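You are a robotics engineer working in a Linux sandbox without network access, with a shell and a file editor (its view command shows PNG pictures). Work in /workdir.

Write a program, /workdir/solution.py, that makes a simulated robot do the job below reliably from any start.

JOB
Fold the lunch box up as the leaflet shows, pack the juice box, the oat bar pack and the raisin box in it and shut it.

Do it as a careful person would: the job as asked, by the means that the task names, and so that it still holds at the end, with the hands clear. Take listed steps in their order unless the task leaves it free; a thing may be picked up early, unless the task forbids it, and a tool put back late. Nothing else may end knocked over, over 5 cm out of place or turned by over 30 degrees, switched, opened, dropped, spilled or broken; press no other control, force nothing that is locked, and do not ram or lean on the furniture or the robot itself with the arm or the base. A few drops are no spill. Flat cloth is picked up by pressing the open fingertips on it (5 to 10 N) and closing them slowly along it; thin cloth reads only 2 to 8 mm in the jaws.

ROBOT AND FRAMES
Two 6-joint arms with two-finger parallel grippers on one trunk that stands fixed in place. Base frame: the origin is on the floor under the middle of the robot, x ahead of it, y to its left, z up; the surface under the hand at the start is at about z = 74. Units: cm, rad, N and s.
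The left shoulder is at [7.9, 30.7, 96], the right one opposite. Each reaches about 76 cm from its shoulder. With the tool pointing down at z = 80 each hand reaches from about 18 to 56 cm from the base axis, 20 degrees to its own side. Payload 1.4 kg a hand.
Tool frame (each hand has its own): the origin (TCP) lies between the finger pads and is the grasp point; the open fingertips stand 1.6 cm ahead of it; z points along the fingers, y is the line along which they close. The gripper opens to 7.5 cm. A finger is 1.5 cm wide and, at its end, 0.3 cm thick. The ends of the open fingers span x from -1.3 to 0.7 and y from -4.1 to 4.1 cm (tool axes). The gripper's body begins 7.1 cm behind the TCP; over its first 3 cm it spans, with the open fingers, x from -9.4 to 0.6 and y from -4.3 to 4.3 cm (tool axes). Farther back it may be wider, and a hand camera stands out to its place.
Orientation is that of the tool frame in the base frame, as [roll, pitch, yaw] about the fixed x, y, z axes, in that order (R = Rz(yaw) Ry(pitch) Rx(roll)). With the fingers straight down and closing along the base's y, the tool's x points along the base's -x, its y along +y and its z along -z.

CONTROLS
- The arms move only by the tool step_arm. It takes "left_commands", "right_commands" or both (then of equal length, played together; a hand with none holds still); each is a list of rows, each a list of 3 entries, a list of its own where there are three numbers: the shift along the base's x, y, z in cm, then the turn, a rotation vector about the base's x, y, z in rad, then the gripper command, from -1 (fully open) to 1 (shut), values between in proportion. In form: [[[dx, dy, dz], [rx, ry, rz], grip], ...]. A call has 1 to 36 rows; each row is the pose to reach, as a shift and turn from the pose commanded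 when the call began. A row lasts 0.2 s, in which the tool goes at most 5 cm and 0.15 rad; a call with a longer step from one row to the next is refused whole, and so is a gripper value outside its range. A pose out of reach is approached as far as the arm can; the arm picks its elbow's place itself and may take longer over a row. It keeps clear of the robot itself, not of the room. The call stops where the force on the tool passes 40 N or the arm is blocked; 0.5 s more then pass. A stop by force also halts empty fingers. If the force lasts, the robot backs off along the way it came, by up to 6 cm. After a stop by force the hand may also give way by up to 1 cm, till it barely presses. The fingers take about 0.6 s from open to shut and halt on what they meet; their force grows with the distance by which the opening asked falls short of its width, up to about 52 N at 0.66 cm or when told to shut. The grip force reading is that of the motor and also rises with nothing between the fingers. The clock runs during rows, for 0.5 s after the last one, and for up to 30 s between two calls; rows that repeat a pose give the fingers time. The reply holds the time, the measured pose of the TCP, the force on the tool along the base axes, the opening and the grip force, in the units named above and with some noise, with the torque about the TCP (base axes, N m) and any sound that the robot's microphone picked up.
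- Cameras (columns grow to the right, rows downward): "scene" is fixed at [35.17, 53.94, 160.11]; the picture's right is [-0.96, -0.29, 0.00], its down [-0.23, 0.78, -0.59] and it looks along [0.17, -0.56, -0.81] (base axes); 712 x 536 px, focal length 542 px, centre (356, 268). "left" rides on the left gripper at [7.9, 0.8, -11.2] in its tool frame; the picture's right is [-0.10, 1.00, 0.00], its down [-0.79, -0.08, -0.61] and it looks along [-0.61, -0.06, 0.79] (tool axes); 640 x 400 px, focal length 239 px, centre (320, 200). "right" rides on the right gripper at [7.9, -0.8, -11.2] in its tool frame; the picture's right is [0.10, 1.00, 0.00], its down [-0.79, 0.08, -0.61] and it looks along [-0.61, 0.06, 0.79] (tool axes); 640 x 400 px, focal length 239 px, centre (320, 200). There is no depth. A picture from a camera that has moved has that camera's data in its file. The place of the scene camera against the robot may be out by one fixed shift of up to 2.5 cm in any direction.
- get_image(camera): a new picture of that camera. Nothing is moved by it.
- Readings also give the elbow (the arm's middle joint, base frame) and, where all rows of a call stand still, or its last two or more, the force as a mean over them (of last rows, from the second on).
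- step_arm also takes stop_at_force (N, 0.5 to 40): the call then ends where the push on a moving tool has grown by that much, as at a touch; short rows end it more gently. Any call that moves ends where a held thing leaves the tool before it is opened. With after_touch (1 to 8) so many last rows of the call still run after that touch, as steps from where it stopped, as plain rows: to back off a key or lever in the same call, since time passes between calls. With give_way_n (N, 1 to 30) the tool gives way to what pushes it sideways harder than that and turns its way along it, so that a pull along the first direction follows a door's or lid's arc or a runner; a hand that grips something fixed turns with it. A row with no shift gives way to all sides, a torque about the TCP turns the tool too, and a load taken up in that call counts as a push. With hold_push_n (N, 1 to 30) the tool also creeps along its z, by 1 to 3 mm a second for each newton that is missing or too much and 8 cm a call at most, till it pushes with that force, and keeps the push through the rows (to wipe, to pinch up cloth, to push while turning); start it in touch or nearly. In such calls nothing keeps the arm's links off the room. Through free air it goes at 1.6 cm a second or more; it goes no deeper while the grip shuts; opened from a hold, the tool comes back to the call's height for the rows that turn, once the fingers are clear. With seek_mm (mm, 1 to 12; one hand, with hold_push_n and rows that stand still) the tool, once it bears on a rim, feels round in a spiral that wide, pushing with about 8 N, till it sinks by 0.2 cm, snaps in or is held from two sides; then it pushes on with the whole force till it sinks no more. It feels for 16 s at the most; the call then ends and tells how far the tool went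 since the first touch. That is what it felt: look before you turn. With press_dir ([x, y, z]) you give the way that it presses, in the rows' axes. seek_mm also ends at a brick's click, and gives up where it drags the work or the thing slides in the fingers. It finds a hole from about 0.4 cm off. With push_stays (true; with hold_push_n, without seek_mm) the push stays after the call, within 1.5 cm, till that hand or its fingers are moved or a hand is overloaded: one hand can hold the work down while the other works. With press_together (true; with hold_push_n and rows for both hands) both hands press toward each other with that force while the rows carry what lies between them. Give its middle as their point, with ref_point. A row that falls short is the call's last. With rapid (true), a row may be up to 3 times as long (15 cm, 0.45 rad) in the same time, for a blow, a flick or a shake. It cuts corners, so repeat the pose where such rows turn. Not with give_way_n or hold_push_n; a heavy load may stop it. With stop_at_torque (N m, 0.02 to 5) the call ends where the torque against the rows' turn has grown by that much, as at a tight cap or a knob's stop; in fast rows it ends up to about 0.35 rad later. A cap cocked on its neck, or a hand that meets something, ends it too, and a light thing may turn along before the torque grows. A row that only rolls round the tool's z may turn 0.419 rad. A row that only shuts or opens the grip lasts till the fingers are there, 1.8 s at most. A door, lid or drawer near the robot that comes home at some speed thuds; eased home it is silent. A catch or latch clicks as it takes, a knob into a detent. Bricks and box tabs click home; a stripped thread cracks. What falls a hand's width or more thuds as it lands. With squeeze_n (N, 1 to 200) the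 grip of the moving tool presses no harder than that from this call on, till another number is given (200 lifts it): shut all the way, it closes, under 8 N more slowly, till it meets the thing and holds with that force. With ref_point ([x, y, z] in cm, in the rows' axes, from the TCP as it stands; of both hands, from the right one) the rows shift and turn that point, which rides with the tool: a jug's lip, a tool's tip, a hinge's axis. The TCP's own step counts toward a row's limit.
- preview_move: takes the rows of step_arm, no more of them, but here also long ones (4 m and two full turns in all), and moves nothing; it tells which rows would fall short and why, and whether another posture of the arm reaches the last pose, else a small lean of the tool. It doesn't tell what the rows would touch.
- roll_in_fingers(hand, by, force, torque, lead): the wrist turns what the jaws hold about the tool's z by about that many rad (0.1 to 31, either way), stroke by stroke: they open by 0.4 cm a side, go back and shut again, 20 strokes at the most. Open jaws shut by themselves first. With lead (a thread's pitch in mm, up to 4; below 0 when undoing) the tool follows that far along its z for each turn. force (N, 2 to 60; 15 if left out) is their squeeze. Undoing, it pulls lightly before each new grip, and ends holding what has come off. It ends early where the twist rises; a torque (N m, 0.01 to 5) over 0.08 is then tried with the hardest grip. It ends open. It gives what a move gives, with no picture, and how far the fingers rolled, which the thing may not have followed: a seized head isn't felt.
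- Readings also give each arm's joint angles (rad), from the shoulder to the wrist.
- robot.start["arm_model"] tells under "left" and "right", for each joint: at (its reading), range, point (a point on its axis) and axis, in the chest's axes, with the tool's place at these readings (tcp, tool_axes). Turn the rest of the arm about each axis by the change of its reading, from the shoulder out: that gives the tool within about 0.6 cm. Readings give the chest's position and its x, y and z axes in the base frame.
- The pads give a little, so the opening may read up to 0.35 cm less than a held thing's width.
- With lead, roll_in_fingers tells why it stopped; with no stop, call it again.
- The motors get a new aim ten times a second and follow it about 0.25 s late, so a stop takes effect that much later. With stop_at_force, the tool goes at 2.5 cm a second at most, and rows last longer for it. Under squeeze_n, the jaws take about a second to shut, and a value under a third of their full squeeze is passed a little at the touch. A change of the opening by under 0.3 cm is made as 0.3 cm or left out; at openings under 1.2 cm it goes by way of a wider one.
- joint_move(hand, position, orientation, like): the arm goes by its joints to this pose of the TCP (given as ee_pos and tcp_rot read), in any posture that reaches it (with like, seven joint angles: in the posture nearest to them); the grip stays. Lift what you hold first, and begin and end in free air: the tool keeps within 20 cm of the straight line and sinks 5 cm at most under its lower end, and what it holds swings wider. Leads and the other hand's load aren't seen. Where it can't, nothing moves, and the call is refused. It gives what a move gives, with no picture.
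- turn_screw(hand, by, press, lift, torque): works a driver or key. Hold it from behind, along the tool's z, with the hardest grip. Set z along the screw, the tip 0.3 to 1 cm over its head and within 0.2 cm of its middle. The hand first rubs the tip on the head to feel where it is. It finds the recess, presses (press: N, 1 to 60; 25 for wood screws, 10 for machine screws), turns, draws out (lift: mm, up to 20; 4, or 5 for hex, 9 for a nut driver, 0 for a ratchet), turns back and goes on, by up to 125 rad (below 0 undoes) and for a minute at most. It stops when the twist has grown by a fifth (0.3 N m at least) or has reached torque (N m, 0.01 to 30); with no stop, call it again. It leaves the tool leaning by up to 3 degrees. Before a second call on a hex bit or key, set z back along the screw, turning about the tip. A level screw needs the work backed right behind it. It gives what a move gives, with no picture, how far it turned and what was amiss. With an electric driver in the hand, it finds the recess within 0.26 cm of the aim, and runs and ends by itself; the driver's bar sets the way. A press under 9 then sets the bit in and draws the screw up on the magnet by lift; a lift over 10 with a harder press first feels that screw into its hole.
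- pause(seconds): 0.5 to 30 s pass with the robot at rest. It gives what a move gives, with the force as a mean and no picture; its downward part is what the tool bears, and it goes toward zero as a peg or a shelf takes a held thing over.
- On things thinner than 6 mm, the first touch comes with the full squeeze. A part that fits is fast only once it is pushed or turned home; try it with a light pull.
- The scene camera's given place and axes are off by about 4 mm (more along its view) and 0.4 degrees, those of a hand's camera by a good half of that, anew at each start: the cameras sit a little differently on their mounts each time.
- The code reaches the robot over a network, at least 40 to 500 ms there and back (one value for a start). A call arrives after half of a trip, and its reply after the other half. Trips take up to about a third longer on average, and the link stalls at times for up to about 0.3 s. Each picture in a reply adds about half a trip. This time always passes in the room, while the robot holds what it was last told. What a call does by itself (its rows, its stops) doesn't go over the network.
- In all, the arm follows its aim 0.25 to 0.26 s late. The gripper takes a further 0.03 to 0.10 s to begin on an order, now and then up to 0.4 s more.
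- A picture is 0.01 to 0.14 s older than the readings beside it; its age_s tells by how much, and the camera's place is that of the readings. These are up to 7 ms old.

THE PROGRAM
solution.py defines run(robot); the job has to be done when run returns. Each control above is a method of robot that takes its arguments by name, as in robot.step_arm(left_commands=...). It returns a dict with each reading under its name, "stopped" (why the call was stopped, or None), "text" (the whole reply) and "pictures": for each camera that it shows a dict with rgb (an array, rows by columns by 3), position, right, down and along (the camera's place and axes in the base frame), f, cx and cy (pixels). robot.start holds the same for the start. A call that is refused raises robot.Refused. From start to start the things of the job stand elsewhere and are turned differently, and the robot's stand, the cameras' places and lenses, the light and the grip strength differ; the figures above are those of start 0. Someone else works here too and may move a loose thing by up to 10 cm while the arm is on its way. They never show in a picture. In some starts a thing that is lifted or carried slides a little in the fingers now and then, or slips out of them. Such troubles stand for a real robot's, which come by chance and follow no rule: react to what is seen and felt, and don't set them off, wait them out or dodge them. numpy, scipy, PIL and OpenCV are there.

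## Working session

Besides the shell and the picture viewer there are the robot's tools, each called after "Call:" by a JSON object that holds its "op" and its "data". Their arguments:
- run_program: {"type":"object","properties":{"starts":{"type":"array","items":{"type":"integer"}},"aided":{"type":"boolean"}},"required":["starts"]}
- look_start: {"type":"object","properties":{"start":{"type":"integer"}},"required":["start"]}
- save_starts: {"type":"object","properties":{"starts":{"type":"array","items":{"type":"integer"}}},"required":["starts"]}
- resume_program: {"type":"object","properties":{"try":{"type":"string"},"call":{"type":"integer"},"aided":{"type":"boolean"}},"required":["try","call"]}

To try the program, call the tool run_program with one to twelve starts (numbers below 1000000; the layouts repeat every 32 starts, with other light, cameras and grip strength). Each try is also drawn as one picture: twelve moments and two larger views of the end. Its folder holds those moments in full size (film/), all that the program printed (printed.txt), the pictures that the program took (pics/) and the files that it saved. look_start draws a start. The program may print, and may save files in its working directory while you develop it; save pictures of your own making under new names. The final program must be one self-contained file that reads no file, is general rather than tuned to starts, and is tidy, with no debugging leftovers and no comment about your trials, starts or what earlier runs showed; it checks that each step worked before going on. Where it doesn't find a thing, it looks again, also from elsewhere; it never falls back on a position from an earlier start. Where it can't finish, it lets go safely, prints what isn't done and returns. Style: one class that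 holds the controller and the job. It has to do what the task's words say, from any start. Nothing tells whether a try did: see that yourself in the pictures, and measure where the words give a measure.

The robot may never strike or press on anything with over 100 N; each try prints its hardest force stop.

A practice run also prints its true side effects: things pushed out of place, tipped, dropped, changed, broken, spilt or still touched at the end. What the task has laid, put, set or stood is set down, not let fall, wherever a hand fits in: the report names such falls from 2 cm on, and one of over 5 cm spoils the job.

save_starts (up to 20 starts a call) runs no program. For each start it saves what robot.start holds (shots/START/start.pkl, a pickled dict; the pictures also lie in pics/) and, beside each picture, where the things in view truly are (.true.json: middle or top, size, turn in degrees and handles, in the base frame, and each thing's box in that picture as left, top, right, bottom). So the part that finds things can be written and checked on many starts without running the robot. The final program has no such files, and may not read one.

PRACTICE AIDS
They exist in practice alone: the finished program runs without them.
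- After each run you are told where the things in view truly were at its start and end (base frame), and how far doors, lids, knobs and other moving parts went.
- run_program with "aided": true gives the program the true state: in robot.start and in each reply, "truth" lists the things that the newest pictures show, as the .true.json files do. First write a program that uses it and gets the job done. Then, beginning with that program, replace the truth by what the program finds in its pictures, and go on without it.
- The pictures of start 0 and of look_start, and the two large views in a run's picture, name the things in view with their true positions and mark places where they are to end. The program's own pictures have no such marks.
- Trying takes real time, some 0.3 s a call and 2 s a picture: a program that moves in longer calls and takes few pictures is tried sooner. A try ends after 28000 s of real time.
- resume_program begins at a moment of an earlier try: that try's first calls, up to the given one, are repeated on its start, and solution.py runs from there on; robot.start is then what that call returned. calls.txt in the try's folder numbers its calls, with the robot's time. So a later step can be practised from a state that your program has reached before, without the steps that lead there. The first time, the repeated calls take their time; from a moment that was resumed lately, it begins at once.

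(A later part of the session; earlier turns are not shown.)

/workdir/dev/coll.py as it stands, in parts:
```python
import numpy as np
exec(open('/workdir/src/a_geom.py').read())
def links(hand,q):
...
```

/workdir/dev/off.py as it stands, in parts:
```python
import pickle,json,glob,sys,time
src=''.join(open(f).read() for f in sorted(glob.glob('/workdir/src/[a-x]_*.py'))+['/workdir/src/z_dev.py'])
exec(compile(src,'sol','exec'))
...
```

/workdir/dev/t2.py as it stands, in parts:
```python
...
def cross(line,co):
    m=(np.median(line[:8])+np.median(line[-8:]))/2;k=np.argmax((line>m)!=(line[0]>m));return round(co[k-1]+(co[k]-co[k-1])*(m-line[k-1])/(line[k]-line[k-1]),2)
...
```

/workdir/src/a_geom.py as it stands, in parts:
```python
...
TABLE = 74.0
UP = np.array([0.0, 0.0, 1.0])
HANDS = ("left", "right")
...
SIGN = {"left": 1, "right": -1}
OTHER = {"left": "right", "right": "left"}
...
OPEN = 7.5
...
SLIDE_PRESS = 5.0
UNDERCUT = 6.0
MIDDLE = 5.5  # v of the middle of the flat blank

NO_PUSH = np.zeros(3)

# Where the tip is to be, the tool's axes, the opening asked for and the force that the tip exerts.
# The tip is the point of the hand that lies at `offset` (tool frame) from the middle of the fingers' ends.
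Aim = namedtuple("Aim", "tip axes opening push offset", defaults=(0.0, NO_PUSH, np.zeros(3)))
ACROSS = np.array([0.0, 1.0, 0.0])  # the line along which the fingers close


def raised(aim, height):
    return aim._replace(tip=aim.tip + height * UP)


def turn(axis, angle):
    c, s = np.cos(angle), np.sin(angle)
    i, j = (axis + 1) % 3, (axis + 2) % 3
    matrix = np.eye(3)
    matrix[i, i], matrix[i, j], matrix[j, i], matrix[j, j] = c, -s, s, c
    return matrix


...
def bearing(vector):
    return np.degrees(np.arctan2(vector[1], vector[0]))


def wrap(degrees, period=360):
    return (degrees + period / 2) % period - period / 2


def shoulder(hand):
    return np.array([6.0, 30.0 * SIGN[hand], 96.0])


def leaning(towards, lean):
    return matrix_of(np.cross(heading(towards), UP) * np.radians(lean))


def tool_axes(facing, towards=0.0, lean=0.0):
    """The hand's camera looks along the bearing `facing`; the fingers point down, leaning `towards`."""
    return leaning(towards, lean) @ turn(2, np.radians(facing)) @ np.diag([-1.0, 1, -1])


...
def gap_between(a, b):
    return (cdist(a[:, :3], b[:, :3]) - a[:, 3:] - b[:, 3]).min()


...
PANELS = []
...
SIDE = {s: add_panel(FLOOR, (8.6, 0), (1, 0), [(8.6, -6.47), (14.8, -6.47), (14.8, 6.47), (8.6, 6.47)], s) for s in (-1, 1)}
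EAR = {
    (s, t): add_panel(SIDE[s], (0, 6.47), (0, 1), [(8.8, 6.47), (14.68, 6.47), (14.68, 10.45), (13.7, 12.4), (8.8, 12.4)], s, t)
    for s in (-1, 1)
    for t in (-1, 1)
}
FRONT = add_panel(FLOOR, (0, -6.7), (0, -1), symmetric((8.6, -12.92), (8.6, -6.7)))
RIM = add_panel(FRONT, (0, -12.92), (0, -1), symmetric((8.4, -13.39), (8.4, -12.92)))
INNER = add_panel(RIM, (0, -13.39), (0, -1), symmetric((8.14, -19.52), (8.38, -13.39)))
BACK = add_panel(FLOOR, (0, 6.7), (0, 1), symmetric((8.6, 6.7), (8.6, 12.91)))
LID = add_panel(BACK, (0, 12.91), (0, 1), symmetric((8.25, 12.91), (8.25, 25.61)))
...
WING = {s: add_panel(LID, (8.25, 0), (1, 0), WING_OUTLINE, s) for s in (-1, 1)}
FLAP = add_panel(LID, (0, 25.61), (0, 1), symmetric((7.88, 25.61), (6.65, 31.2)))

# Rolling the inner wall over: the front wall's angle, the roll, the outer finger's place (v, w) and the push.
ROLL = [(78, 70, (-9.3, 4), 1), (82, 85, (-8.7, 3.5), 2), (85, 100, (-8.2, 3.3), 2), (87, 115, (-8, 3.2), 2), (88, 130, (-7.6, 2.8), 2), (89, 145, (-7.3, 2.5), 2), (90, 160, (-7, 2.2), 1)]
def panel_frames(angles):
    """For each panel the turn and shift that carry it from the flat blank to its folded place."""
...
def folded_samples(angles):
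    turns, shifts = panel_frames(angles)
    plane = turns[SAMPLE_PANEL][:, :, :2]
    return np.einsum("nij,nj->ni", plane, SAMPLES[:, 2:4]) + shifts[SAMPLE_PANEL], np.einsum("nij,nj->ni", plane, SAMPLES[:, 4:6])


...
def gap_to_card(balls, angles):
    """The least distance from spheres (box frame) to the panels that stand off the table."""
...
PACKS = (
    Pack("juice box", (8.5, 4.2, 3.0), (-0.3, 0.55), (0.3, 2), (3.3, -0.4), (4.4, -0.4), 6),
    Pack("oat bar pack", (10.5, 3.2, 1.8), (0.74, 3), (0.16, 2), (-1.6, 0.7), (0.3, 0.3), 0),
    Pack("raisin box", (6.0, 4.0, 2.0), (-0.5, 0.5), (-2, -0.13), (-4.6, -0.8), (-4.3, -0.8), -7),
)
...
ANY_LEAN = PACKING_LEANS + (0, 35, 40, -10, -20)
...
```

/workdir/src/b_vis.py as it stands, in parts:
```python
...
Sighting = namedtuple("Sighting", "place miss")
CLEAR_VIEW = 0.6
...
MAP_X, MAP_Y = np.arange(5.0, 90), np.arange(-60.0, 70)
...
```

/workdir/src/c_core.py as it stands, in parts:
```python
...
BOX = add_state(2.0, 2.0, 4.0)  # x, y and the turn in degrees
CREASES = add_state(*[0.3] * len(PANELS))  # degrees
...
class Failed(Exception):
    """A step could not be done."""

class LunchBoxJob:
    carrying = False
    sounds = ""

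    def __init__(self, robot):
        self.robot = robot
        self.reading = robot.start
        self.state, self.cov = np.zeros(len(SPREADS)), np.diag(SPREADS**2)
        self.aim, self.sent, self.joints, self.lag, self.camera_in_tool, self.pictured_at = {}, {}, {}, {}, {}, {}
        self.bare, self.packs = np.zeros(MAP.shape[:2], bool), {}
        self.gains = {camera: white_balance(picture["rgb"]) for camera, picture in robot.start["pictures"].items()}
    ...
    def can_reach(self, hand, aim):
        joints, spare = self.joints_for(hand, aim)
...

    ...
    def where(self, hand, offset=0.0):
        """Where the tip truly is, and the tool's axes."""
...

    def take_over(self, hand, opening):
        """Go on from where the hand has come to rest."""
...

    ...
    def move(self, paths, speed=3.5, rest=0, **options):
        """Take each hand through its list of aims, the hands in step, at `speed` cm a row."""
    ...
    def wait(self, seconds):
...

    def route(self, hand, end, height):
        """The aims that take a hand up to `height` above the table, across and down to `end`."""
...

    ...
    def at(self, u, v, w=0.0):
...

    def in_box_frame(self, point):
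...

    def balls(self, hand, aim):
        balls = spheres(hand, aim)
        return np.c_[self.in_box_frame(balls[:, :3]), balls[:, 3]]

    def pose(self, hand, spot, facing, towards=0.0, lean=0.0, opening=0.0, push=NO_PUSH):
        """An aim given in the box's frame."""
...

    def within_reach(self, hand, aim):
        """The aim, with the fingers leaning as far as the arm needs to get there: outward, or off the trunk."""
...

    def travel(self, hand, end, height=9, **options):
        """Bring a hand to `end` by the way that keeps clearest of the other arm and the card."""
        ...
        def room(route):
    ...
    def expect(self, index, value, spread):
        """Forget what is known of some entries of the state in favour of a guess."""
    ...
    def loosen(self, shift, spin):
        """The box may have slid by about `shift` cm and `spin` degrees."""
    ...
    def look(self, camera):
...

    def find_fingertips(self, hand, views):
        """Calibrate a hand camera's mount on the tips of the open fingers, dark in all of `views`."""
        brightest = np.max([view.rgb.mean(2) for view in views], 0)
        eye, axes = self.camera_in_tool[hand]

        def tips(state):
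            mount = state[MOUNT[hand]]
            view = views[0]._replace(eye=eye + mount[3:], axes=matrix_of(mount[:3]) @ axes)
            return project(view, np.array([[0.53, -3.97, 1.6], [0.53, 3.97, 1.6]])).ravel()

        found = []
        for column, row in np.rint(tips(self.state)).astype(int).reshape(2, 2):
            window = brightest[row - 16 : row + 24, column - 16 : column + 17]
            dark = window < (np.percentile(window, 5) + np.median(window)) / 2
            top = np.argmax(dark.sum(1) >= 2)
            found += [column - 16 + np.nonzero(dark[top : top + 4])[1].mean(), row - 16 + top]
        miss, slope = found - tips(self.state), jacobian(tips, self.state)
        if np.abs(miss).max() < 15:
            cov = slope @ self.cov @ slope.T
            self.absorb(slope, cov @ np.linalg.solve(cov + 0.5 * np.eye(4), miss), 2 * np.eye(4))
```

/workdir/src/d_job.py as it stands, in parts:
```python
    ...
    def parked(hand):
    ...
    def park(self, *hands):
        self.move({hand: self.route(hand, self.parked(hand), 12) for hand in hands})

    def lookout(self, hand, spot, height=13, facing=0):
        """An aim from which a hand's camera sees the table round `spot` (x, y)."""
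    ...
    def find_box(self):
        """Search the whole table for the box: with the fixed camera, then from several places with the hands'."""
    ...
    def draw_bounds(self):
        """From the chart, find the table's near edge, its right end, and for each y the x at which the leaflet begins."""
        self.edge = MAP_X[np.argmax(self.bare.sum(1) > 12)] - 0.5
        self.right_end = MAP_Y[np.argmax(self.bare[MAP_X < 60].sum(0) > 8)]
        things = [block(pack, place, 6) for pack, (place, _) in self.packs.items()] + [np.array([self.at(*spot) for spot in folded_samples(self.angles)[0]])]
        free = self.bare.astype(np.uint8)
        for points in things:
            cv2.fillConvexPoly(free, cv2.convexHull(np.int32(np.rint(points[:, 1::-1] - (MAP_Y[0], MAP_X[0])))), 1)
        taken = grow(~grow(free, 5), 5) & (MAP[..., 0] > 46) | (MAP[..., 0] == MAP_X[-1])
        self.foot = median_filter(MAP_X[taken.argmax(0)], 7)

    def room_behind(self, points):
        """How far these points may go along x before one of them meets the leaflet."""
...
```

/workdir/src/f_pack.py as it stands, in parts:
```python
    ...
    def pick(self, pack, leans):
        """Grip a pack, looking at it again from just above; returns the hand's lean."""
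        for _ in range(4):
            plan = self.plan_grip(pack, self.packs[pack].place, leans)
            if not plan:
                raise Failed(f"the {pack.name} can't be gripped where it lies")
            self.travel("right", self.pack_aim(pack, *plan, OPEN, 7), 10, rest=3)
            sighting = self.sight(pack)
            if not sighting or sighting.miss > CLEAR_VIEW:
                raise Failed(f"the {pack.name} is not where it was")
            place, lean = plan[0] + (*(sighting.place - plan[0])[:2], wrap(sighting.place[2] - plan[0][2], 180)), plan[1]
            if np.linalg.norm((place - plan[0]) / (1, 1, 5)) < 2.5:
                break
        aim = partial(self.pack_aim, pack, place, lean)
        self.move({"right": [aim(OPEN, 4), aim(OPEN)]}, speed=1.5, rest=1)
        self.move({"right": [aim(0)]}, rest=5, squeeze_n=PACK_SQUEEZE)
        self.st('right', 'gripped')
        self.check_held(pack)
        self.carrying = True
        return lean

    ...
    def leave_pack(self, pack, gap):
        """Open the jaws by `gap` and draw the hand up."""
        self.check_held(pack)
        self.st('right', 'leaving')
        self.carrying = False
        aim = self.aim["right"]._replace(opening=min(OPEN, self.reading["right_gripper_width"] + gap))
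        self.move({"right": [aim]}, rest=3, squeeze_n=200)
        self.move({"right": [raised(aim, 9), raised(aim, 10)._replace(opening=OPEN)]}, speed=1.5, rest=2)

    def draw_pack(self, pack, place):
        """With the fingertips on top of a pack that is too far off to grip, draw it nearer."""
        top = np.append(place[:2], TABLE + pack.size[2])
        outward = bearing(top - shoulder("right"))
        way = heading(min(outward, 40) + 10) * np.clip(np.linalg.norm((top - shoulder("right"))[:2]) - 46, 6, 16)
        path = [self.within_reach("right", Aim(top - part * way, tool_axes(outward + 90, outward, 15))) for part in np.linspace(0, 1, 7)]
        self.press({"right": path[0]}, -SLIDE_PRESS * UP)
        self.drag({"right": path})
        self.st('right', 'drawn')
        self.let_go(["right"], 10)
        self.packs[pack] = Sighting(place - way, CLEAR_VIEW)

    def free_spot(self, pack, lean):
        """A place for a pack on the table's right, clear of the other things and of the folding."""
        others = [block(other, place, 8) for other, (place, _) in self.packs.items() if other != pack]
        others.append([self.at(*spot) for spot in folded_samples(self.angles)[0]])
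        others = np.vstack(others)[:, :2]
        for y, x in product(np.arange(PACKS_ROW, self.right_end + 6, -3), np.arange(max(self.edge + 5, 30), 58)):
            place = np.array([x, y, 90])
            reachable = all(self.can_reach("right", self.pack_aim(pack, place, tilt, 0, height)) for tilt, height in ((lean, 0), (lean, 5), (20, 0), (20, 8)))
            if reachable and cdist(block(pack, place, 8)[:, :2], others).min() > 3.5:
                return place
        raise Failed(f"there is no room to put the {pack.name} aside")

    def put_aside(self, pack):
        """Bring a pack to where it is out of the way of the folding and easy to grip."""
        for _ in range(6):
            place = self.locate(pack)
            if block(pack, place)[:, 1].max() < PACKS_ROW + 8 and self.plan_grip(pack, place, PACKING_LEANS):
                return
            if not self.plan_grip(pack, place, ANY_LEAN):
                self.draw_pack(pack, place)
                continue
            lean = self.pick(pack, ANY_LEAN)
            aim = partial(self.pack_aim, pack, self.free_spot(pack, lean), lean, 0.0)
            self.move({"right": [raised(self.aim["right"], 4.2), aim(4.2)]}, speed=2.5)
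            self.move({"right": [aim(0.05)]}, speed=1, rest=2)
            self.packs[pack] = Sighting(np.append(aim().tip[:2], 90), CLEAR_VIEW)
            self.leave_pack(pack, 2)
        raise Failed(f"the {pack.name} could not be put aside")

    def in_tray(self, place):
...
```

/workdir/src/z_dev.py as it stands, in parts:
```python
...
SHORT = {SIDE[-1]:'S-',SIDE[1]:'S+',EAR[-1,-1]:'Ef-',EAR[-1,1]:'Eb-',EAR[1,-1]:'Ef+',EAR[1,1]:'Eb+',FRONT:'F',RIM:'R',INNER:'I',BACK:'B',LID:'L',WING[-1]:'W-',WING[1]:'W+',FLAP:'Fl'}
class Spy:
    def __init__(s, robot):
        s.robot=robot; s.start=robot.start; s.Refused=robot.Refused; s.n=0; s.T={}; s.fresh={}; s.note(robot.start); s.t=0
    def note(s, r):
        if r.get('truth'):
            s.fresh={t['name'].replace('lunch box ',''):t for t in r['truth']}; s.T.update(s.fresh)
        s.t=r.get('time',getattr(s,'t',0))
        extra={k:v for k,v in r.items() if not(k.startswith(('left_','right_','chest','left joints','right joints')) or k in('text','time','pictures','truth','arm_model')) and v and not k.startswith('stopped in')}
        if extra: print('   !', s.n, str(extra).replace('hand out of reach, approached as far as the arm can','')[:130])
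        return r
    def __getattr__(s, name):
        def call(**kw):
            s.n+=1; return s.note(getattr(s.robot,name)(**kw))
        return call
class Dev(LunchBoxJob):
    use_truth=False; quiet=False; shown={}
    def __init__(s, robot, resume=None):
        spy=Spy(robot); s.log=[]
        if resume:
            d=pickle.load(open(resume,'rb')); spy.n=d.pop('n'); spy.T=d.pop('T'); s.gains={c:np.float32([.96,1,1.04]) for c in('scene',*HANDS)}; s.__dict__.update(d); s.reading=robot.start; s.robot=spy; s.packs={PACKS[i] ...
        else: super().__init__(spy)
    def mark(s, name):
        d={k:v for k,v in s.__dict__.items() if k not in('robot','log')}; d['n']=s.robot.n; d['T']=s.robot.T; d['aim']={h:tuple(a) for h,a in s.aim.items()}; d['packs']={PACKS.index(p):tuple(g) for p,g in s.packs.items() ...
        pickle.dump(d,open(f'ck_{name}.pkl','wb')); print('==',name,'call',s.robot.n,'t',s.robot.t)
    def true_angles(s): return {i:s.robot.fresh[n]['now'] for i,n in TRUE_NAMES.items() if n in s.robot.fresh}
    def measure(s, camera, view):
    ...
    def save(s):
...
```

```bash
cd /workdir; cp -r src src_bak_088; cat > src/e_fold.py <<'EOF'
    # ------------------------------------------------------------ holding and sliding the card

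    def approach(self, aims, height=7):
        """Bring each hand over its aim and make sure that the box is still where it was."""
        self.move({hand: self.route(hand, raised(aim, height), height + 2) for hand, aim in aims.items()}, rest=2)
        before = self.at(0, MIDDLE)
        if not any(self.look(hand) for hand in aims) or np.linalg.norm(self.at(0, MIDDLE) - before) > 1.5:
            raise Failed("the box is not where it was")

    def press(self, aims, push):
        """Lower each hand's shut fingers on its aim and push; less hard, if the arm counts as blocked."""
        self.move({hand: [raised(aim, 1.5)] for hand, aim in aims.items()}, speed=2.5)
        self.move({hand: [aim] for hand, aim in aims.items()}, speed=1)
        for share in (1, 0.8, 0.6):
            with suppress(Failed):
                return self.move({hand: [aim._replace(push=share * push)] for hand, aim in aims.items()}, speed=2)
        raise Failed("the card could not be pressed down")

    def room_for(self, hand, aim, other, folds):
        """How far a hand stays from the spheres `other`, the table, and the card at each of the angles `folds`."""
        balls = self.balls(hand, aim)
        from_tip = np.linalg.norm(balls[:, :3] - self.in_box_frame(aim.tip), axis=1)
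        swaying = balls + np.outer(0.08 * from_tip, (0, 0, 0, 1))
        over_table = (swaying[:, 2] - swaying[:, 3])[from_tip > 3].min()
        return min(gap_between(balls, other), min(gap_to_card(swaying, angles) for angles in folds) + 2, over_table + 2.5)

    def best_hold(self, hand, spots, work, folds):
        """The aim on one of `spots` that keeps clearest of the other hand at the aims `work`, and its room."""
        other, aims = np.vstack([self.balls(OTHER[hand], aim) for aim in work + [self.parked(OTHER[hand])]]), []
        for spot, facing, towards, lean in product(spots, range(-90, 91, 30), (-30, 0, 30, 60), (12, 24, 34, 44)):
            tip = self.at(*spot, 0.2)
            outward = bearing(tip - shoulder(hand))
            aims.append(Aim(tip, tool_axes(outward - SIGN[hand] * facing, outward - SIGN[hand] * towards, lean)))
        rooms = [(aim, self.room_for(hand, aim, other, folds)) for aim in aims if self.can_reach(hand, aim)]
        return max(rooms, key=lambda pair: min(pair[1], 4) - pair[0].axes[2, 2], default=(None, 0))

    def hold_down(self, hand, best, room, force, brace=(0, 0)):
        """Press the card to the table for the other hand's work, braced along `brace` against its push."""
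        if room < 1.8:
            raise Failed("there is no room to hold the card down")
        self.park(OTHER[hand])
        self.approach({hand: best})
        self.press({hand: best}, self.at(*brace, -force) - self.at(0, 0))

    def release(self, hand):
        self.park(OTHER[hand])
        self.let_go([hand])
        self.park(hand)

    def let_go(self, hands, height=9):
        aims = {hand: self.aim[hand]._replace(push=NO_PUSH) for hand in hands}
        self.move({hand: [aim, raised(aim, TABLE + height - aim.tip[2])] for hand, aim in aims.items()}, speed=2, rest=2)

    def sliding_track(self, hand, tips):
        """Aims for a fingertip along `tips`, as far as the hand can follow them."""
        tracks = []
        for facing in (0, -45, -90):
            tracks.append([])
            for tip in tips:
                aims = (Aim(tip, tool_axes(facing * SIGN[hand], bearing(tip - shoulder(hand)), lean)) for lean in (15, 10, 5, 0, 20, 25, 30, 35))
                aim = next((aim for aim in aims if self.can_reach(hand, aim)), None)
                if aim is None or tip[0] < self.edge + 2.5 or np.linalg.norm((tip - shoulder(hand))[:2]) < 24:
                    break
                tracks[-1].append(aim)
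        return max(tracks, key=len)

    def plan_slide(self, shift, spin):
        """Paths for a fingertip on each of two far-apart panels that shift and turn the card, clear of the leaflet."""
        middle, outline, tracks = self.at(0, MIDDLE), self.outline(), {hand: [] for hand in HANDS}

        def carried(points, part):
            return middle + part * shift + (points - middle) @ turn(2, np.radians(part * spin)).T

        parts = np.linspace(0, 1, 13)
        backs = [part and max(0, 0.5 - self.room_behind(carried(outline, part))) for part in parts]
        for panel, axes in zip(PANELS, panel_frames(self.angles)[0]):
            tips = [carried(self.at(*panel.outline.mean(0), 0.2), part) - (back, 0, 0) for part, back in zip(parts, backs)]
            for hand in HANDS if np.ptp(panel.outline, axis=0).min() > 3 and axes[2, 2] > 0.99 else ():
                tracks[hand].append([(aim, self.balls(hand, aim)) for aim in self.sliding_track(hand, tips)])

        def merit(pair):
            fits = [np.linalg.norm(a.tip - b.tip) > 22 and a.tip[1] > b.tip[1] + 8 and gap_between(p, q) > 2.5 for (a, p), (b, q) in zip(*pair)]
            steps = (fits + [False]).index(False)
            if not steps or min(gap_to_card(track[0][1], self.angles) for track in pair) < 1:
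                return 0, 0
            return steps, np.linalg.norm(pair[0][0][0].tip - pair[1][0][0].tip)

        pair = max(product(tracks["left"], tracks["right"]), key=merit)
        return {hand: [aim for aim, _ in track[: merit(pair)[0]]] for hand, track in zip(HANDS, pair)}

    def slide(self, shift, spin):
        """Shift and turn the card under two fingertips, as far as the hands can."""
        paths = self.plan_slide(shift, np.clip(spin, -60, 60))
        if len(paths["left"]) < 2:
            paths = self.plan_slide(shift, 0)
        if len(paths["left"]) < 2:
            raise Failed("the card cannot be slid from where it lies")
        starts = {hand: path[0] for hand, path in paths.items()}
        self.park(*HANDS)
        self.approach(starts)
        self.press(starts, -SLIDE_PRESS * UP)
        before = np.array([self.where(hand)[0] for hand in HANDS])
        self.drag(paths)
        after = np.array([self.where(hand)[0] for hand in HANDS])
        turned = wrap(bearing(after[0] - after[1]) - bearing(before[0] - before[1]))
        self.state[BOX[:2]] = (after.mean(0) + turn(2, np.radians(turned)) @ (self.at(0, 0) - before.mean(0)))[:2]
        self.state[BOX[2]] = wrap(self.state[BOX[2]] + turned)
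        self.loosen(1.5, 3 + 0.1 * abs(turned))
        self.let_go(HANDS, 12)
        if not any([self.look(hand) for hand in HANDS]):
            raise Failed("the box was lost from sight")

    def drag(self, paths):
        """Draw pressing fingertips along their paths."""
        pulls = {}
        for hand, path in paths.items():
            ways = np.diff([aim.tip for aim in path], axis=0)
            pulls[hand] = [aim._replace(push=SLIDE_PRESS * (0.45 * way / (np.linalg.norm(way) + 0.03) - UP)) for aim, way in zip(path[1:], ways)]
        self.move(pulls, speed=1.5, rest=1)

    def wall_grip(self, opening):
        """An aim with the right hand astride the finished front wall."""
        return self.pose("right", (-2, -6.47, 3.4), 0, 0, 0, opening)

    def take_wall(self):
        self.travel("right", raised(self.wall_grip(4), 6), rest=2)
        self.see("right")
        self.move({"right": [raised(self.wall_grip(4), 4), self.wall_grip(4), self.wall_grip(0)]}, speed=1.5, rest=5, squeeze_n=20)
        if self.reading["right_gripper_width"] < 0.1:
            raise Failed("the front wall is not in the jaws")

    def leave_wall(self):
        self.move({"right": [self.wall_grip(3), raised(self.wall_grip(3), 7)]}, speed=1.5, rest=2, squeeze_n=200)
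        self.see("right")

    def draw_box(self, place):
        """Draw the box to `place` by its front wall."""
        self.take_wall()
        self.state[BOX] = place
        self.loosen(0.5, 2)
        self.move({"right": [self.wall_grip(0)]}, speed=1, rest=3)
        self.leave_wall()

    def bring(self, y, reach_behind=0.0):
        """Lay the box square to the robot at `y`, where the hands reach it and `reach_behind` cm beyond its middle are free."""
        x = min(max(BOX_X, self.edge + 9), self.foot[np.abs(MAP_Y - y - 8) < 16].min() - max(reach_behind, 14.3))
        for _ in range(12):
            spin = -wrap(self.state[BOX[2]])
            if (np.abs(self.state[BOX[:2]] - (x, y)) < (1.3, 2.5)).all() and abs(spin) < 5:
                return
            if self.angles[FRONT] > 80:
                self.draw_box((x, y, 0))
            else:
                self.slide((x, y + MIDDLE, TABLE) - self.at(0, MIDDLE), spin)
        raise Failed("the box could not be laid square")

    # ------------------------------------------------------------ sides, wings and flap

    @staticmethod
    def swing(panel, along, radius, angle, drop=0.0):
        """The spot (box frame) `angle` degrees round a hinge that lies on the table."""
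        _, hinge, outward, _ = PANELS[panel]
        c, s = np.cos(np.radians(angle)), np.sin(np.radians(angle))
        return (*(hinge + along * np.abs(outward[::-1]) + radius * c * outward), radius * s - drop)

    def edge_aim(self, hand, panel, along, posture, radius, angle=0, inward=0.0, down=0.0):
        """An aim for the open hand's outer finger, with its pad on a panel's edge."""
        outward = np.append(PANELS[panel].outward, 0)
        push = -inward * (np.cos(np.radians(angle)) * outward + np.sin(np.radians(angle)) * UP) - down * UP
        lean = np.interp(angle, (38, 60), (0, posture[2]))
        box, opening = turn(2, np.radians(self.state[BOX[2]])), OPEN - lean / 5.5
        axes = leaning(bearing(-outward), UNDERCUT) @ tool_axes(*posture[:2], lean)
        offset = np.sign(axes[:, 1] @ outward) * opening / 2 * ACROSS
        return self.within_reach(hand, Aim(self.at(*self.swing(panel, along, radius, angle, 0.1)), box @ axes, opening, box @ push, offset))

    def stroke(self, hand, aim, length, force, arc, speed):
        """Press the pad on a panel's edge, raise it along `arc` and take it off."""
        self.move({hand: [raised(aim(length + 1), 1)]})
        self.move({hand: [aim(length + 1, 0, 0, 1.5), aim(length - 0.3, 0, 0, 1.5), aim(length - 0.3, 0, force, 1.5)]}, speed=0.6)
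        self.move({hand: [aim(length - 0.3, *step) for step in [(0, force, 0)] + arc]}, speed=speed)
        self.move({hand: [aim(length - 0.3, arc[-1][0]), raised(aim(length + 1.5, 20), 1)]}, speed=1.5)

    def catch_edge(self, fold):
        """Lift a flat panel by the friction of a finger pad on its edge; the gap that this leaves gives a second stroke its hold."""
        aim = partial(self.edge_aim, "left", fold.panel, fold.catch_at, fold.posture)
        self.travel("left", raised(aim(fold.length + 1), 5), rest=2)
        self.see("left")
        for force in (7.5, 8.5, 7, 9.5, 8):
            self.stroke("left", aim, fold.length, force, [(angle, force, 0) for angle in (12, 24, 36)], 0.25)
            self.stroke("left", aim, fold.length, force, [(angle, force - max(0, angle - 30) / 8, -min(angle / 10, 2)) for angle in (12, 24, 36, 48, 60)], 0.4)
            self.move({"left": [raised(aim(fold.length + 1), 6)]}, rest=2)
            self.expect(CREASES[fold.panel], 25, 12)
            self.loosen(0.4, 1)
            self.see("left")
            if self.angles[fold.panel] > 15:
                return
        raise Failed("a panel's edge could not be lifted")

    def carry_aim(self, fold, radius, angle, drop=0.0, force=0.0):
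        """An aim for the shut fingers, with their side against a panel."""
        outward, a = np.append(PANELS[fold.panel].outward, 0), np.radians(angle)
        spot = self.swing(fold.panel, fold.carry_at, radius, angle, drop) + 0.35 * max(0, np.sin(a + np.pi / 4)) * outward
        return self.pose("left", spot, *fold.posture, push=force * (np.cos(a) * UP - np.sin(a) * outward))

    def folded(self, panel, *angles):
        return [np.where(np.arange(len(PANELS)) == panel, angle, self.angles) for angle in angles]

    def fold_up(self, fold):
        """Raise a panel with the left hand while the right holds the card down."""
        self.bring(*fold.station)
        work = [self.edge_aim("left", fold.panel, fold.catch_at, fold.posture, fold.length, a) for a in (0, 36, 60)]
        work += [raised(work[0], 6)] + [self.carry_aim(fold, fold.length - 1.7, a) for a in (30, 60, 100, fold.farthest)]
        self.hold_down("right", *self.best_hold("right", fold.holds, work, self.folded(fold.panel, 90, fold.farthest - 8)), 18, 3 * PANELS[fold.panel].outward)
        if self.angles[fold.panel] < 15:
            self.catch_edge(fold)
        self.crease(fold, fold.farthest, fold.wait)
        if self.angles[fold.panel] < fold.least:
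            self.crease(fold, fold.farthest + 10, 20)
        self.release("right")
        if self.angles[fold.panel] < fold.least - 6:
            raise Failed("a panel does not stay up")

    def crease(self, fold, angle, wait):
        """Carry a panel that stands off the table `angle` degrees round its hinge, hold it there and let it spring back."""
        aim, length = partial(self.carry_aim, fold), fold.length
        start = self.angles[fold.panel] - np.interp(self.angles[fold.panel], (30, 90), (0, 35))
        outside = aim(length + 1, start, 1.3)
        self.travel("left", raised(outside, 5), 7)
        self.move({"left": [outside]})
        arc = [aim(length - 0.7, a, 1.1, 1.5) if a < 80 else aim(length - 1.7, a, 0, 2.2) for a in np.linspace(start, angle, int((angle - start) / 10))]
        self.move({"left": arc + [aim(length - 1.7, angle, 0, fold.force)]}, speed=0.7)
        self.wait(wait)
        rest = 0.55 * angle
        clear = aim(length + 1, rest - 28)
        self.move({"left": [aim(length - 1.7, a) for a in np.linspace(angle, rest - 15, 5)] + [clear, raised(clear, 5)]}, speed=1.5, rest=2)
        self.expect(CREASES[fold.panel], rest, 10)
        self.loosen(0.3, 1)
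        self.see("left")

    # ------------------------------------------------------------ ears

    def ear_aim(self, s, t, way, angle, opening=0.0):
        """An aim with the fingers astride the top of an ear that stands at `angle`; `way` says which way round."""
        turns, shifts = panel_frames(self.folded(EAR[s, t], angle)[0])
        axes = turn(2, np.radians(self.state[BOX[2]])) @ turns[EAR[s, t]]
        x, z = axes @ (0, way * t, 0), axes @ (-s, 0, 0)
        spot = turns[EAR[s, t]] @ (s * 12.7, t * (10.6 + 0.4 * way), 0) + shifts[EAR[s, t]]
        return Aim(self.at(*spot), np.c_[x, np.cross(z, x), z], opening)

    def plan_ear(self, s, t):
        """The hold, the hand and the way round for twisting an ear that leave the most room."""
        plans = []
        for hand, way in product(HANDS, (-1, 1)):
            work = [self.ear_aim(s, t, way, angle, 2) for angle in (max(8, self.angles[EAR[s, t]]), 50, 100, 155)]
            if all(self.can_reach(hand, aim) for aim in work):
                spots = list(product((-5, 0, 5), (10, 18) if hand == "right" else (-10, -17)))
                plans.append((self.best_hold(OTHER[hand], spots, work + [raised(work[0], 5)], [self.angles]), hand, way))
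        if not plans:
            raise Failed("an ear is out of reach")
        return max(plans, key=lambda plan: plan[0][1])

    def fold_ear(self, s, t):
        self.bring(SIDES_Y)
        hold, hand, way = self.plan_ear(s, t)
        self.hold_down(OTHER[hand], *hold, 14)
        self.twist_ear(hand, s, t, way, 162 + 4 * t, 2)
        if self.angles[EAR[s, t]] < 80:
            self.twist_ear(hand, s, t, way, 170, 15)
        self.release(OTHER[hand])
        if self.angles[EAR[s, t]] < 74:
            raise Failed("an ear does not stay in")

    def twist_ear(self, hand, s, t, way, farthest, wait):
        """Grip an ear and twist it so far round its hinge that it springs back to a right angle."""
        ear, aim = EAR[s, t], partial(self.ear_aim, s, t, way)
        start = max(8, self.angles[ear])
        self.travel(hand, raised(aim(start, 4.5), 5), rest=2)
        self.see(hand)
        astride = aim(start, 4.5)._replace(tip=aim(self.angles[ear]).tip)
        self.move({hand: [raised(astride, 3), astride, aim(start)]}, speed=1.5, rest=2)
        self.move({hand: [aim(angle) for angle in np.linspace(start, farthest, 12)]}, speed=1)
        self.wait(wait)
        self.move({hand: [aim(angle) for angle in np.linspace(farthest, 90, 6)] + [aim(90, 2.5), raised(aim(90, 2.5), 6)]}, speed=1.5, rest=2)
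        self.expect(CREASES[ear], 88, 8)
        self.cov[CREASES[SIDE[s]], CREASES[SIDE[s]]] += 2**2
        self.loosen(0.2, 1)
        self.see(hand)

    # ------------------------------------------------------------ the front wall

    def wall_aim(self, v, w, opening=0.0, inward=0.0, up=0.0):
        """An aim for the right hand's leading finger behind the inner wall."""
        return self.pose("right", (-6, v, w), 0, 90, 45, opening, np.array([0, inward, up]))._replace(offset=opening / 2 * ACROSS)

    def front_angles(self, front, roll):
        angles = self.angles.copy()
        angles[[FRONT, RIM, INNER]] = front, roll / 4, 3 * roll / 4
        return angles

    def roll_aim(self, front, roll, outer, force):
        """An aim for the right hand with one finger on the inner wall and the other at `outer` (v, w)."""
        turns, shifts = panel_frames(self.front_angles(front, roll))
        inner = turns[INNER] @ (-6, -17.6, -0.1) + shifts[INNER]
        span = inner[1:] - outer
        aim = self.pose("right", inner, 0, 90, np.degrees(np.arctan2(span[1], span[0])), np.linalg.norm(span), force * turns[INNER][:, 2])
        return aim._replace(offset=aim.opening / 2 * ACROSS)

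    def insist(self, hand, aims, most):
        """Go through `aims`, pushing harder, with up to `most` N, wherever the tip trails."""
        extra = NO_PUSH
        for aim in aims:
            for _ in range(4):
                push = aim.push + extra
                push = push * min(1, most / np.linalg.norm(push))
                self.move({hand: [aim._replace(push=push)]}, speed=0.8)
                miss = aim.tip - self.where(hand, aim.offset)[0]
                extra = push - aim.push + 1.2 * miss
                if np.linalg.norm(miss) < 0.5 or np.linalg.norm(aim.push + extra) > most + 1:
                    break

    def fold_front(self):
        """Raise the front wall, roll the inner wall over the ears and press its tabs home."""
        if self.angles[FRONT] > 80 and self.angles[RIM] + self.angles[INNER] > 172:
            return
        self.bring(FRONT_Y)
        work = [self.edge_aim("right", FRONT, 0, (0, 0, 0), 12.8), self.wall_aim(-6.5, 7.8, 6)] + [self.roll_aim(*step) for step in ROLL[:3]]
        sweep = [self.front_angles(90, roll) for roll in (30, 60, 90)]
        self.hold_down("left", *self.best_hold("left", list(product((-3, -1, 1), (1.5, 2.5))), work, sweep), 20, (0, -3))
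        if self.angles[[FRONT, RIM, INNER]] @ (2, 1, 1) < 12:
            self.catch_front()
        self.raise_front()
        self.insist("right", [self.roll_aim(*step) for step in ROLL[:3]], 8)
        self.let_go(["left"], 14)
        self.park("left")
        self.insist("right", [self.roll_aim(*step) for step in ROLL[3:]], 8)
        self.seat_tabs()

    def catch_front(self):
        aim = partial(self.edge_aim, "right", INNER, 0, (0, 0, 0))
        self.travel("right", raised(aim(7.1), 5), rest=2)
        self.see("right")
        for force in (11, 12, 10, 11.5, 9):
            self.stroke("right", aim, 6.13, force, [(angle, force, 0) for angle in (17, 34, 52)], 0.25)
            self.stroke("right", aim, 6.13, force - 3, [(angle, force - 3 - max(0, angle - 30) / 12, -min(angle / 15, 1.5)) for angle in (15, 30, 45, 60, 75)], 0.4)
            self.move({"right": [raised(aim(7.8), 7)]}, speed=1.5, rest=2)
            self.expect(CREASES[[FRONT, RIM, INNER]], (2, 5, 18), (3, 3, 12))
            self.loosen(0.4, 1)
            self.see("right")
            if self.angles[[FRONT, RIM, INNER]] @ (2, 1, 1) > 12:
                return
        raise Failed("the front wall's edge could not be lifted")

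    def raise_front(self):
        """Get a finger under the inner wall's edge and push it up till the front wall stands at the ears."""
        turns, shifts = panel_frames(self.angles)
        _, v, w = turns[INNER] @ (0, -19.52, 0) + shifts[INNER]
        v, w = min(v, -15.5), np.clip(w - 1.6, 0.1, 3)
        outside = self.wall_aim(v - 1.5, w)
        self.move({"right": self.route("right", outside, 6) + [self.wall_aim(v + 0.8, w, 0, 0.7)]}, speed=2)
        self.expect(CREASES[[FRONT, RIM, INNER]], (40, 15, 50), (15, 10, 25))
        self.move({"right": [self.wall_aim(*step) for step in ((-15.5, 4.5, 0, 0.8, 1.2), (-13, 6.3, 3, 1.2, 1.2), (-10.5, 7.4, 6, 1.5, 0.7), (-6.5, 7.8, 6, 1.5, 0))]}, speed=0.8)

    def seat_aim(self, tilt, force=0.0, opening=0.0):
        """An aim with the right hand astride the rolled wall, tilted so that its palm bears on the rim."""
        aim = self.pose("right", (-6, -6.5, 0.8), 0, 180, tilt, opening, -force * UP)
        palm = np.array([-8, 0, -8.0])
        return aim._replace(tip=aim.tip + aim.axes @ palm, offset=palm)

    def seat_tabs(self):
        """Pinch the walls lightly, which brings the tabs over their slots, and press on the rim till they click."""
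        self.sounds = ""
        self.move({"right": [self.seat_aim(4, 0, 1.2), self.seat_aim(4)]}, speed=1, rest=6, squeeze_n=3)
        for before, force in ((0, 10), (10, 16), (16, 22), (22, 26)):
            self.move({"right": [self.seat_aim(22, before), self.seat_aim(22, force)]}, speed=1, rest=3)
            if self.sounds.count("click") > 1:
                break
        self.move({"right": [self.seat_aim(22), self.seat_aim(22, 0, 3), raised(self.seat_aim(22, 0, 3), 10)]}, speed=1.5, rest=2, squeeze_n=200)
        self.loosen(0.6, 1.5)
        if "click" not in self.sounds:
            raise Failed("the inner wall's tabs did not click")
        self.expect(CREASES[[FRONT, RIM, INNER, EAR[-1, -1], EAR[1, -1], *SIDE.values()]], 90, 1)
        self.see("right")

    # ------------------------------------------------------------ the back wall and the lid

    def lid_frame(self, back, lid, flap=0.0):
        angles = self.angles.copy()
        angles[[BACK, LID, FLAP]] = back, lid, flap
        return panel_frames(angles)

    def wing_grip(self, back, opening):
        """An aim with the left hand astride the near wing, which pivots between the pads as the back wall rises."""
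        turns, shifts = self.lid_frame(back, back / 6)
        return self.pose("left", turns[WING[-1]] @ (-11.2, 20.3, 0) + shifts[WING[-1]], -90, 0, 0, opening)

    def lid_aim(self, back, lid, radius, force=0.0):
        """An aim for the left fingertips on the outside of the lid, `radius` from its hinge."""
        turns, shifts = self.lid_frame(back, lid)
        spot = turns[LID] @ (-1, 12.91 + radius, -0.3) + shifts[LID]
        return self.pose("left", spot, 0, -90, np.interp(back + lid, (60, 150), (55, 20)), 0, force * turns[LID][:, 2])

    def lift_lid(self):
        """Lift the lid by a wing, so that it stays far enough off the table for a finger."""
        self.travel("left", raised(self.wing_grip(0, 4), 6), rest=2)
        self.see("left")
        self.move({"left": [raised(self.wing_grip(0, 4), 4), self.wing_grip(0, 4), self.wing_grip(0, 0)]}, speed=1.5, rest=5, squeeze_n=10)
        self.move({"left": [self.wing_grip(angle, 0) for angle in (8, 16, 24, 32, 40, 45)]}, speed=1, rest=6)
        self.move({"left": [self.wing_grip(30, 0), self.wing_grip(16, 0), self.wing_grip(16, 3), raised(self.wing_grip(16, 3), 8)]}, speed=1.5, rest=2, squeeze_n=200)
        self.expect(CREASES[[BACK, LID]], (14, -2), (7, 3))
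        self.see("left")
        if self.angles[BACK] < 6:
            raise Failed("the lid could not be lifted")

    def raise_back(self):
        """Holding the box by its front wall, stand the back wall up."""
        self.bring(LID_Y)
        self.park("left")
        self.take_wall()
        self.move({"right": [self.wall_grip(0)._replace(push=-4 * UP)]})
        if self.angles[BACK] < 8:
            self.lift_lid()
        back, lid = max(3, self.angles[BACK] - 6), self.angles[LID]
        outside = self.lid_aim(back, lid, 15)
        self.move({"left": [raised(outside, 12), outside, self.lid_aim(back, lid, 11.5)]}, speed=2)
        self.move({"left": [self.lid_aim(b, b / 6, np.interp(b, (45, 90), (11.5, 5)), 1.5) for b in (30, 45, 60, 75, 90)]}, speed=1)
        self.wait(15)
        self.move({"left": [self.lid_aim(b, 10, 6) for b in (75, 60, 45, 33)] + [self.lid_aim(33, 5, 15), raised(self.lid_aim(33, 5, 16), 6)]}, speed=1.5)
        self.expect(CREASES[[BACK, LID]], (42, 4), (9, 4))
        self.leave_wall()
        self.park("left")
        if self.angles[BACK] < 25:
            raise Failed("the back wall did not come up")

    def brace_aim(self, v, w=4.5):
        return self.pose("right", (-2, v, w), 0, 90, 45)

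    def flap_aim(self, lid, flap, force=0.0):
        """An aim for the right fingertips on the outside of the flap, with the back wall upright."""
        turns, shifts = self.lid_frame(90, lid, flap)
        return self.pose("right", turns[FLAP] @ (-1, np.interp(lid, (64, 75), (29, 28.4)), -0.25) + shifts[FLAP], 0, 90, 45, 0, force * turns[FLAP][:, 2])

    def tuck_flap(self):
        """Swing the lid down while the right hand steers its flap in behind the front wall."""
        back, lid, flap = self.angles[[BACK, LID, FLAP]]
        outside = self.lid_aim(back - 12, lid, 16)
        self.move({"left": self.route("left", outside, outside.tip[2] + 5 - TABLE) + [self.lid_aim(back - 10, lid, 9)]}, speed=2.5)
        self.expect(CREASES[[BACK, LID]], (55, 30), (15, 25))
        self.move({"left": [self.lid_aim(*step, 1.5) for step in ((60, 10, 8), (75, 15, 7), (90, 20, 6), (90, 35, 6), (90, 48, 6))]}, speed=1)
        self.move({"right": [self.brace_aim(-12, 5), self.brace_aim(-12, 15), self.flap_aim(48, flap - 25)]}, speed=2)
        steps = (48, flap), (48, 85), (50, 100), (54, 112), (64, 112), (75, 108)
        self.move({"left": [self.lid_aim(90, lid, 6, 1.5) for lid, _ in steps], "right": [self.flap_aim(*step, 2) for step in steps]}, speed=0.5, rest=2)
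        self.move({"right": [self.flap_aim(75, 60), self.brace_aim(-9), self.brace_aim(-7.2)]}, speed=1.5)

    def shut_lid(self):
        """Shut the lid with the left hand while the right one backs the front wall."""
        self.bring(LID_Y)
        self.park("left")
        self.travel("right", self.brace_aim(-10, 12), 12, rest=2)
        self.see("right")
        self.move({"right": [self.brace_aim(-9), self.brace_aim(-7.1)]}, speed=1.5)
        if self.angles[BACK] + self.angles[LID] < 155:
            self.tuck_flap()
        else:
            self.travel("left", self.lid_aim(90, 60, 8), 14)
        self.move({"left": [self.lid_aim(90, 80, 8, 2), self.lid_aim(90, 90, 10, 3), self.lid_aim(90, 90, 10, 7)]}, speed=0.7)
        self.wait(15)
        self.move({"right": [self.brace_aim(-10), self.brace_aim(-11, 14)]}, speed=2)
        self.let_go(["left"], 14)
        self.park("left")
        self.wait(5)
        self.expect(CREASES[[BACK, LID, FLAP]], (88, 90, 88), (4, 10, 4))
        self.see("right")
        if self.angles[BACK] + self.angles[LID] < 174:
            raise Failed("the lid does not stay shut")
EOF
python3 - <<'EOF'
import re
p='/workdir/src/a_geom.py'; s=open(p).read()
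s=s.replace('''MIDDLE = 5.5  # v of the middle of the flat blank
''','')
s=s.replace('''# Rolling the inner wall over''','''MIDDLE = 5.5  # v of the middle of the flat blank

# Where the floor's middle lies for the work, so that both hands reach what they need.
BOX_X, SIDES_Y, FRONT_Y, LID_Y = 39.3, 17.0, 5.0, 0.0

# How the left hand raises a panel: its length, where along the hinge it is caught and carried, the hand's facing and
# lean, the spots for the other hand, how far, hard and long it is bent, the least angle at rest, and the box's station.
Fold = namedtuple("Fold", "panel length catch_at carry_at posture holds farthest force wait least station")
FAR_SIDE = Fold(SIDE[1], 6.2, 0, 3, (-90, -90, 20), list(product((0, -2, -4), (0, -1.5))), 152, 5, 15, 79, (SIDES_Y, 18.5))
NEAR_SIDE = FAR_SIDE._replace(panel=SIDE[-1], holds=list(product((0, 2, 4), (0, -1.5))), station=(SIDES_Y,))
FAR_WING = Fold(WING[1], 5.52, 21.4, 21.4, (-90, -90, 20), list(product((-4, -2, 0), (14.5, 17, 20))), 157, 2.2, 1, 83, (LID_Y, 17))
NEAR_WING = FAR_WING._replace(panel=WING[-1], carry_at=22, posture=(90, -90, 15), holds=list(product((4, 2, 0), (14.5, 17, 20))), station=(LID_Y,))
LID_FLAP = Fold(FLAP, 5.59, -2, -2, (0, -80, 22), list(product((-3, 0, 3), (14, 16))), 120, 2.2, 1, 55, (LID_Y,))

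# Rolling the inner wall over''')
open(p,'w').write(s)
p='/workdir/src/c_core.py'; s=open(p).read()
s=s.replace('''    def find_fingertips(''','''    def see(self, camera):
        """Look at the box with this camera or, if that doesn't make it out, with another."""
        if not any(self.look(one) for one in dict.fromkeys((camera, "scene", *HANDS))):
            raise Failed("the box was lost from sight")

    def find_fingertips(''')
s=s.replace('''    def balls(self, hand, aim):''','''    def outline(self):
        return folded_samples(self.angles)[0] @ turn(2, np.radians(self.state[BOX[2]])).T + self.at(0, 0)

    def balls(self, hand, aim):''')
s=s.replace("    carrying = False\n","    carrying = None\n")
open(p,'w').write(s)
p='/workdir/src/d_job.py'; s=open(p).read()
s=s.replace("[np.array([self.at(*spot) for spot in folded_samples(self.angles)[0]])]","[self.outline()]")
s=s.replace('''        self.move({hand: self.route(hand, self.parked(hand), 12) for hand in hands})
''','''        away = [hand for hand in hands if np.linalg.norm(self.aim[hand].tip - self.parked(hand).tip) > 1]
        if away:
            self.move({hand: self.route(hand, self.parked(hand), 12) for hand in away})
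''')
s=s.rstrip('\n')+'\n\n'
open(p,'w').write(s)
p='/workdir/src/f_pack.py'; s=open(p).read()
s=re.sub(r"        self\.st\(.*\n","",s)
s=s.replace("others.append([self.at(*spot) for spot in folded_samples(self.angles)[0]])\n        others = np.vstack(others)[:, :2]","others = np.vstack(others + [self.outline()])[:, :2]")
s=s.replace("self.carrying = True","self.carrying = pack, lean").replace("self.carrying = False","self.carrying = None")
s=s.replace('''        self.press({"right": path[0]}, -SLIDE_PRESS * UP)
''','''        self.travel("right", raised(path[0], 6), 10)
        self.press({"right": path[0]}, -SLIDE_PRESS * UP)
''')
s=s.replace('''            lean = self.pick(pack, ANY_LEAN)
            aim = partial(self.pack_aim, pack, self.free_spot(pack, lean), lean, 0.0)
            self.move({"right": [raised(self.aim["right"], 4.2), aim(4.2)]}, speed=2.5)
            self.move({"right": [aim(0.05)]}, speed=1, rest=2)
            self.packs[pack] = Sighting(np.append(aim().tip[:2], 90), CLEAR_VIEW)
            self.leave_pack(pack, 2)
        raise Failed(f"the {pack.name} could not be put aside")
''','''            self.set_down(pack, self.pick(pack, ANY_LEAN))
        raise Failed(f"the {pack.name} could not be put aside")

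    def set_down(self, pack, lean):
        """Carry the pack in the jaws to a free spot and leave it there."""
        aim = partial(self.pack_aim, pack, self.free_spot(pack, lean), lean, 0.0)
        self.move({"right": self.route("right", aim(4.2), 9 if self.angles[FRONT] > 80 else 5)}, speed=2.5)
        self.move({"right": [aim(0.05)]}, speed=1, rest=2)
        self.packs[pack] = Sighting(np.append(aim().tip[:2], 90), CLEAR_VIEW)
        self.leave_pack(pack, 2)

    def clear_table(self):
        """Put all packs aside, beginning with those that lie farthest to the right."""
        self.park("left")
        for pack in sorted(PACKS, key=lambda pack: self.packs[pack].place[1] if pack in self.packs else 0):
            self.attempt(self.put_aside, pack)
''')
s=s.rstrip('\n')+'\n\n'
open(p,'w').write(s)
EOF
cat > src/g_steps.py <<'EOF'
    # ------------------------------------------------------------ the job

    def retreat(self):
        """Let go of everything, a pack only on the table, and take both hands up and away."""
        for hand in HANDS:
            self.take_over(hand, self.aim[hand].opening)
        if self.carrying and self.reading["right_gripper_width"] > 1:
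            with suppress(Failed, self.robot.Refused):
                self.set_down(*self.carrying)
        self.carrying = None
        for hand in sorted(HANDS, key=lambda hand: -self.aim[hand].tip[2]):
            for height in (12, 16, 20):
                with suppress(Failed, self.robot.Refused):
                    width = self.reading[hand + "_gripper_width"]
                    aim = self.aim[hand]._replace(opening=min(OPEN, width + 1.5) if width > 0.08 else 0.0)
                    self.move({hand: [aim, raised(aim, max(0, TABLE + height - aim.tip[2]))]}, speed=1.5, squeeze_n=200)
                    self.park(hand)
                    break

    def look_again(self):
        """After a mishap, measure the box's place and creases anew."""
        self.loosen(2, 5)
        self.cov[CREASES, CREASES] += np.where(self.angles > 8, 6, 2) ** 2
        seen = [self.look("scene")]
        for hand in HANDS:
            self.travel(hand, self.lookout(hand, self.at(0, 3) + (0, 6 * SIGN[hand], 0), 20), 22, rest=3)
            seen.append(self.look(hand))
            self.park(hand)
        if not any(seen):
            self.find_box()

    def attempt(self, step, *arguments):
        """Do a step; if it fails, let go, look again and begin it anew."""
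        for tries_left in (3, 2, 1, 0):
            try:
                return step(*arguments)
            except (Failed, self.robot.Refused) as trouble:
                print(f"{step.__name__}: {trouble}")
                self.retreat()
                if not tries_left:
                    raise GaveUp(trouble) from trouble
                with suppress(Failed, self.robot.Refused):
                    self.look_again()

    def steps(self):
        """The job in the leaflet's order; the lid is shut last."""
        return [
            ("finding the blank", self.survey),
            ("making room", self.clear_table),
            ("the far side", self.fold_up, FAR_SIDE),
            ("the near side", self.fold_up, NEAR_SIDE),
            *(("an ear", self.fold_ear, s, t) for s, t in product((1, -1), (-1, 1))),
            ("the front wall", self.fold_front),
            ("the far wing", self.fold_up, FAR_WING),
            ("the near wing", self.fold_up, NEAR_WING),
            ("the flap", self.fold_up, LID_FLAP),
            ("the back wall", self.raise_back),
            *((f"packing the {pack.name}", self.stow, pack) for pack in PACKS),
            ("shutting the lid", self.shut_lid),
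            ("taking the hands away", self.park, *HANDS),
        ]

    def run(self):
        steps = self.steps()
        for k, (_, step, *arguments) in enumerate(steps):
            try:
                self.attempt(step, *arguments)
            except GaveUp:
                print("Not done:", ", ".join(name for name, *_ in steps[k:]))
                return
        print("The lunch box is folded, packed and shut.")
EOF
cat > src/y_run.py <<'EOF'


def run(robot):
    LunchBoxJob(robot).run()
EOF
python3 - <<'EOF'
p='/workdir/src/c_core.py'; s=open(p).read()
s=s.replace('''class LunchBoxJob:''','''class GaveUp(Exception):
    """A step failed again and again."""


class LunchBoxJob:''')
open(p,'w').write(s)
p='/workdir/src/z_dev.py'; s=open(p).read()
s=s.replace("    def true_angles(s)","""    def steps(s): return super().steps()[s.first:s.last]
    def attempt(s, step, *a):
        k=[i for i,x in enumerate(super().steps()) if x[1]==step and all(p is q or p==q for p,q in zip(x[2:],a))]
        if k: s.mark(str(k[0]),super().steps()[k[0]][0])
        return super().attempt(step,*a)
    def hold_down(s, hand, best, room, *a):
        if room<2.6: print('   pin room %.1f'%room)
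        return super().hold_down(hand,best,room,*a)
    def draw_bounds(s):
        super().draw_bounds(); print(' edge',s.edge,'end',s.right_end,'foot',s.foot[30:110:8],{p.name[0]:(g.place.round(),round(g.miss,1)) for p,g in s.packs.items()})
    def true_angles(s)""")
s=s.replace("def mark(s, name):","def mark(s, name, text=''):").replace("print('==',name,'call',s.robot.n,'t',s.robot.t)","print('==',name,text,'call',s.robot.n,'t',round(s.robot.t),'real',round(time.time()-T0),'cpu',round(time.process_time()))")
s=s.replace("use_truth=False; quiet=False; shown={}","use_truth=False; quiet=False; shown={}; first=0; last=None")
s=s.replace("class Spy:","T0=time.time()\nclass Spy:")
s=s.replace("if k not in('robot','log')","if k not in('robot','log','first','last','quiet','use_truth')")
open(p,'w').write(s)
EOF
cat > dev/all.py <<'EOF'
def run(robot):
    j=Dev(robot)
    try: j.run()
    finally: j.save()
EOF
./mk all; grep -n "self.st(\|peek\|mark(" src/[a-y]*.py
```

```text
(no output)
```

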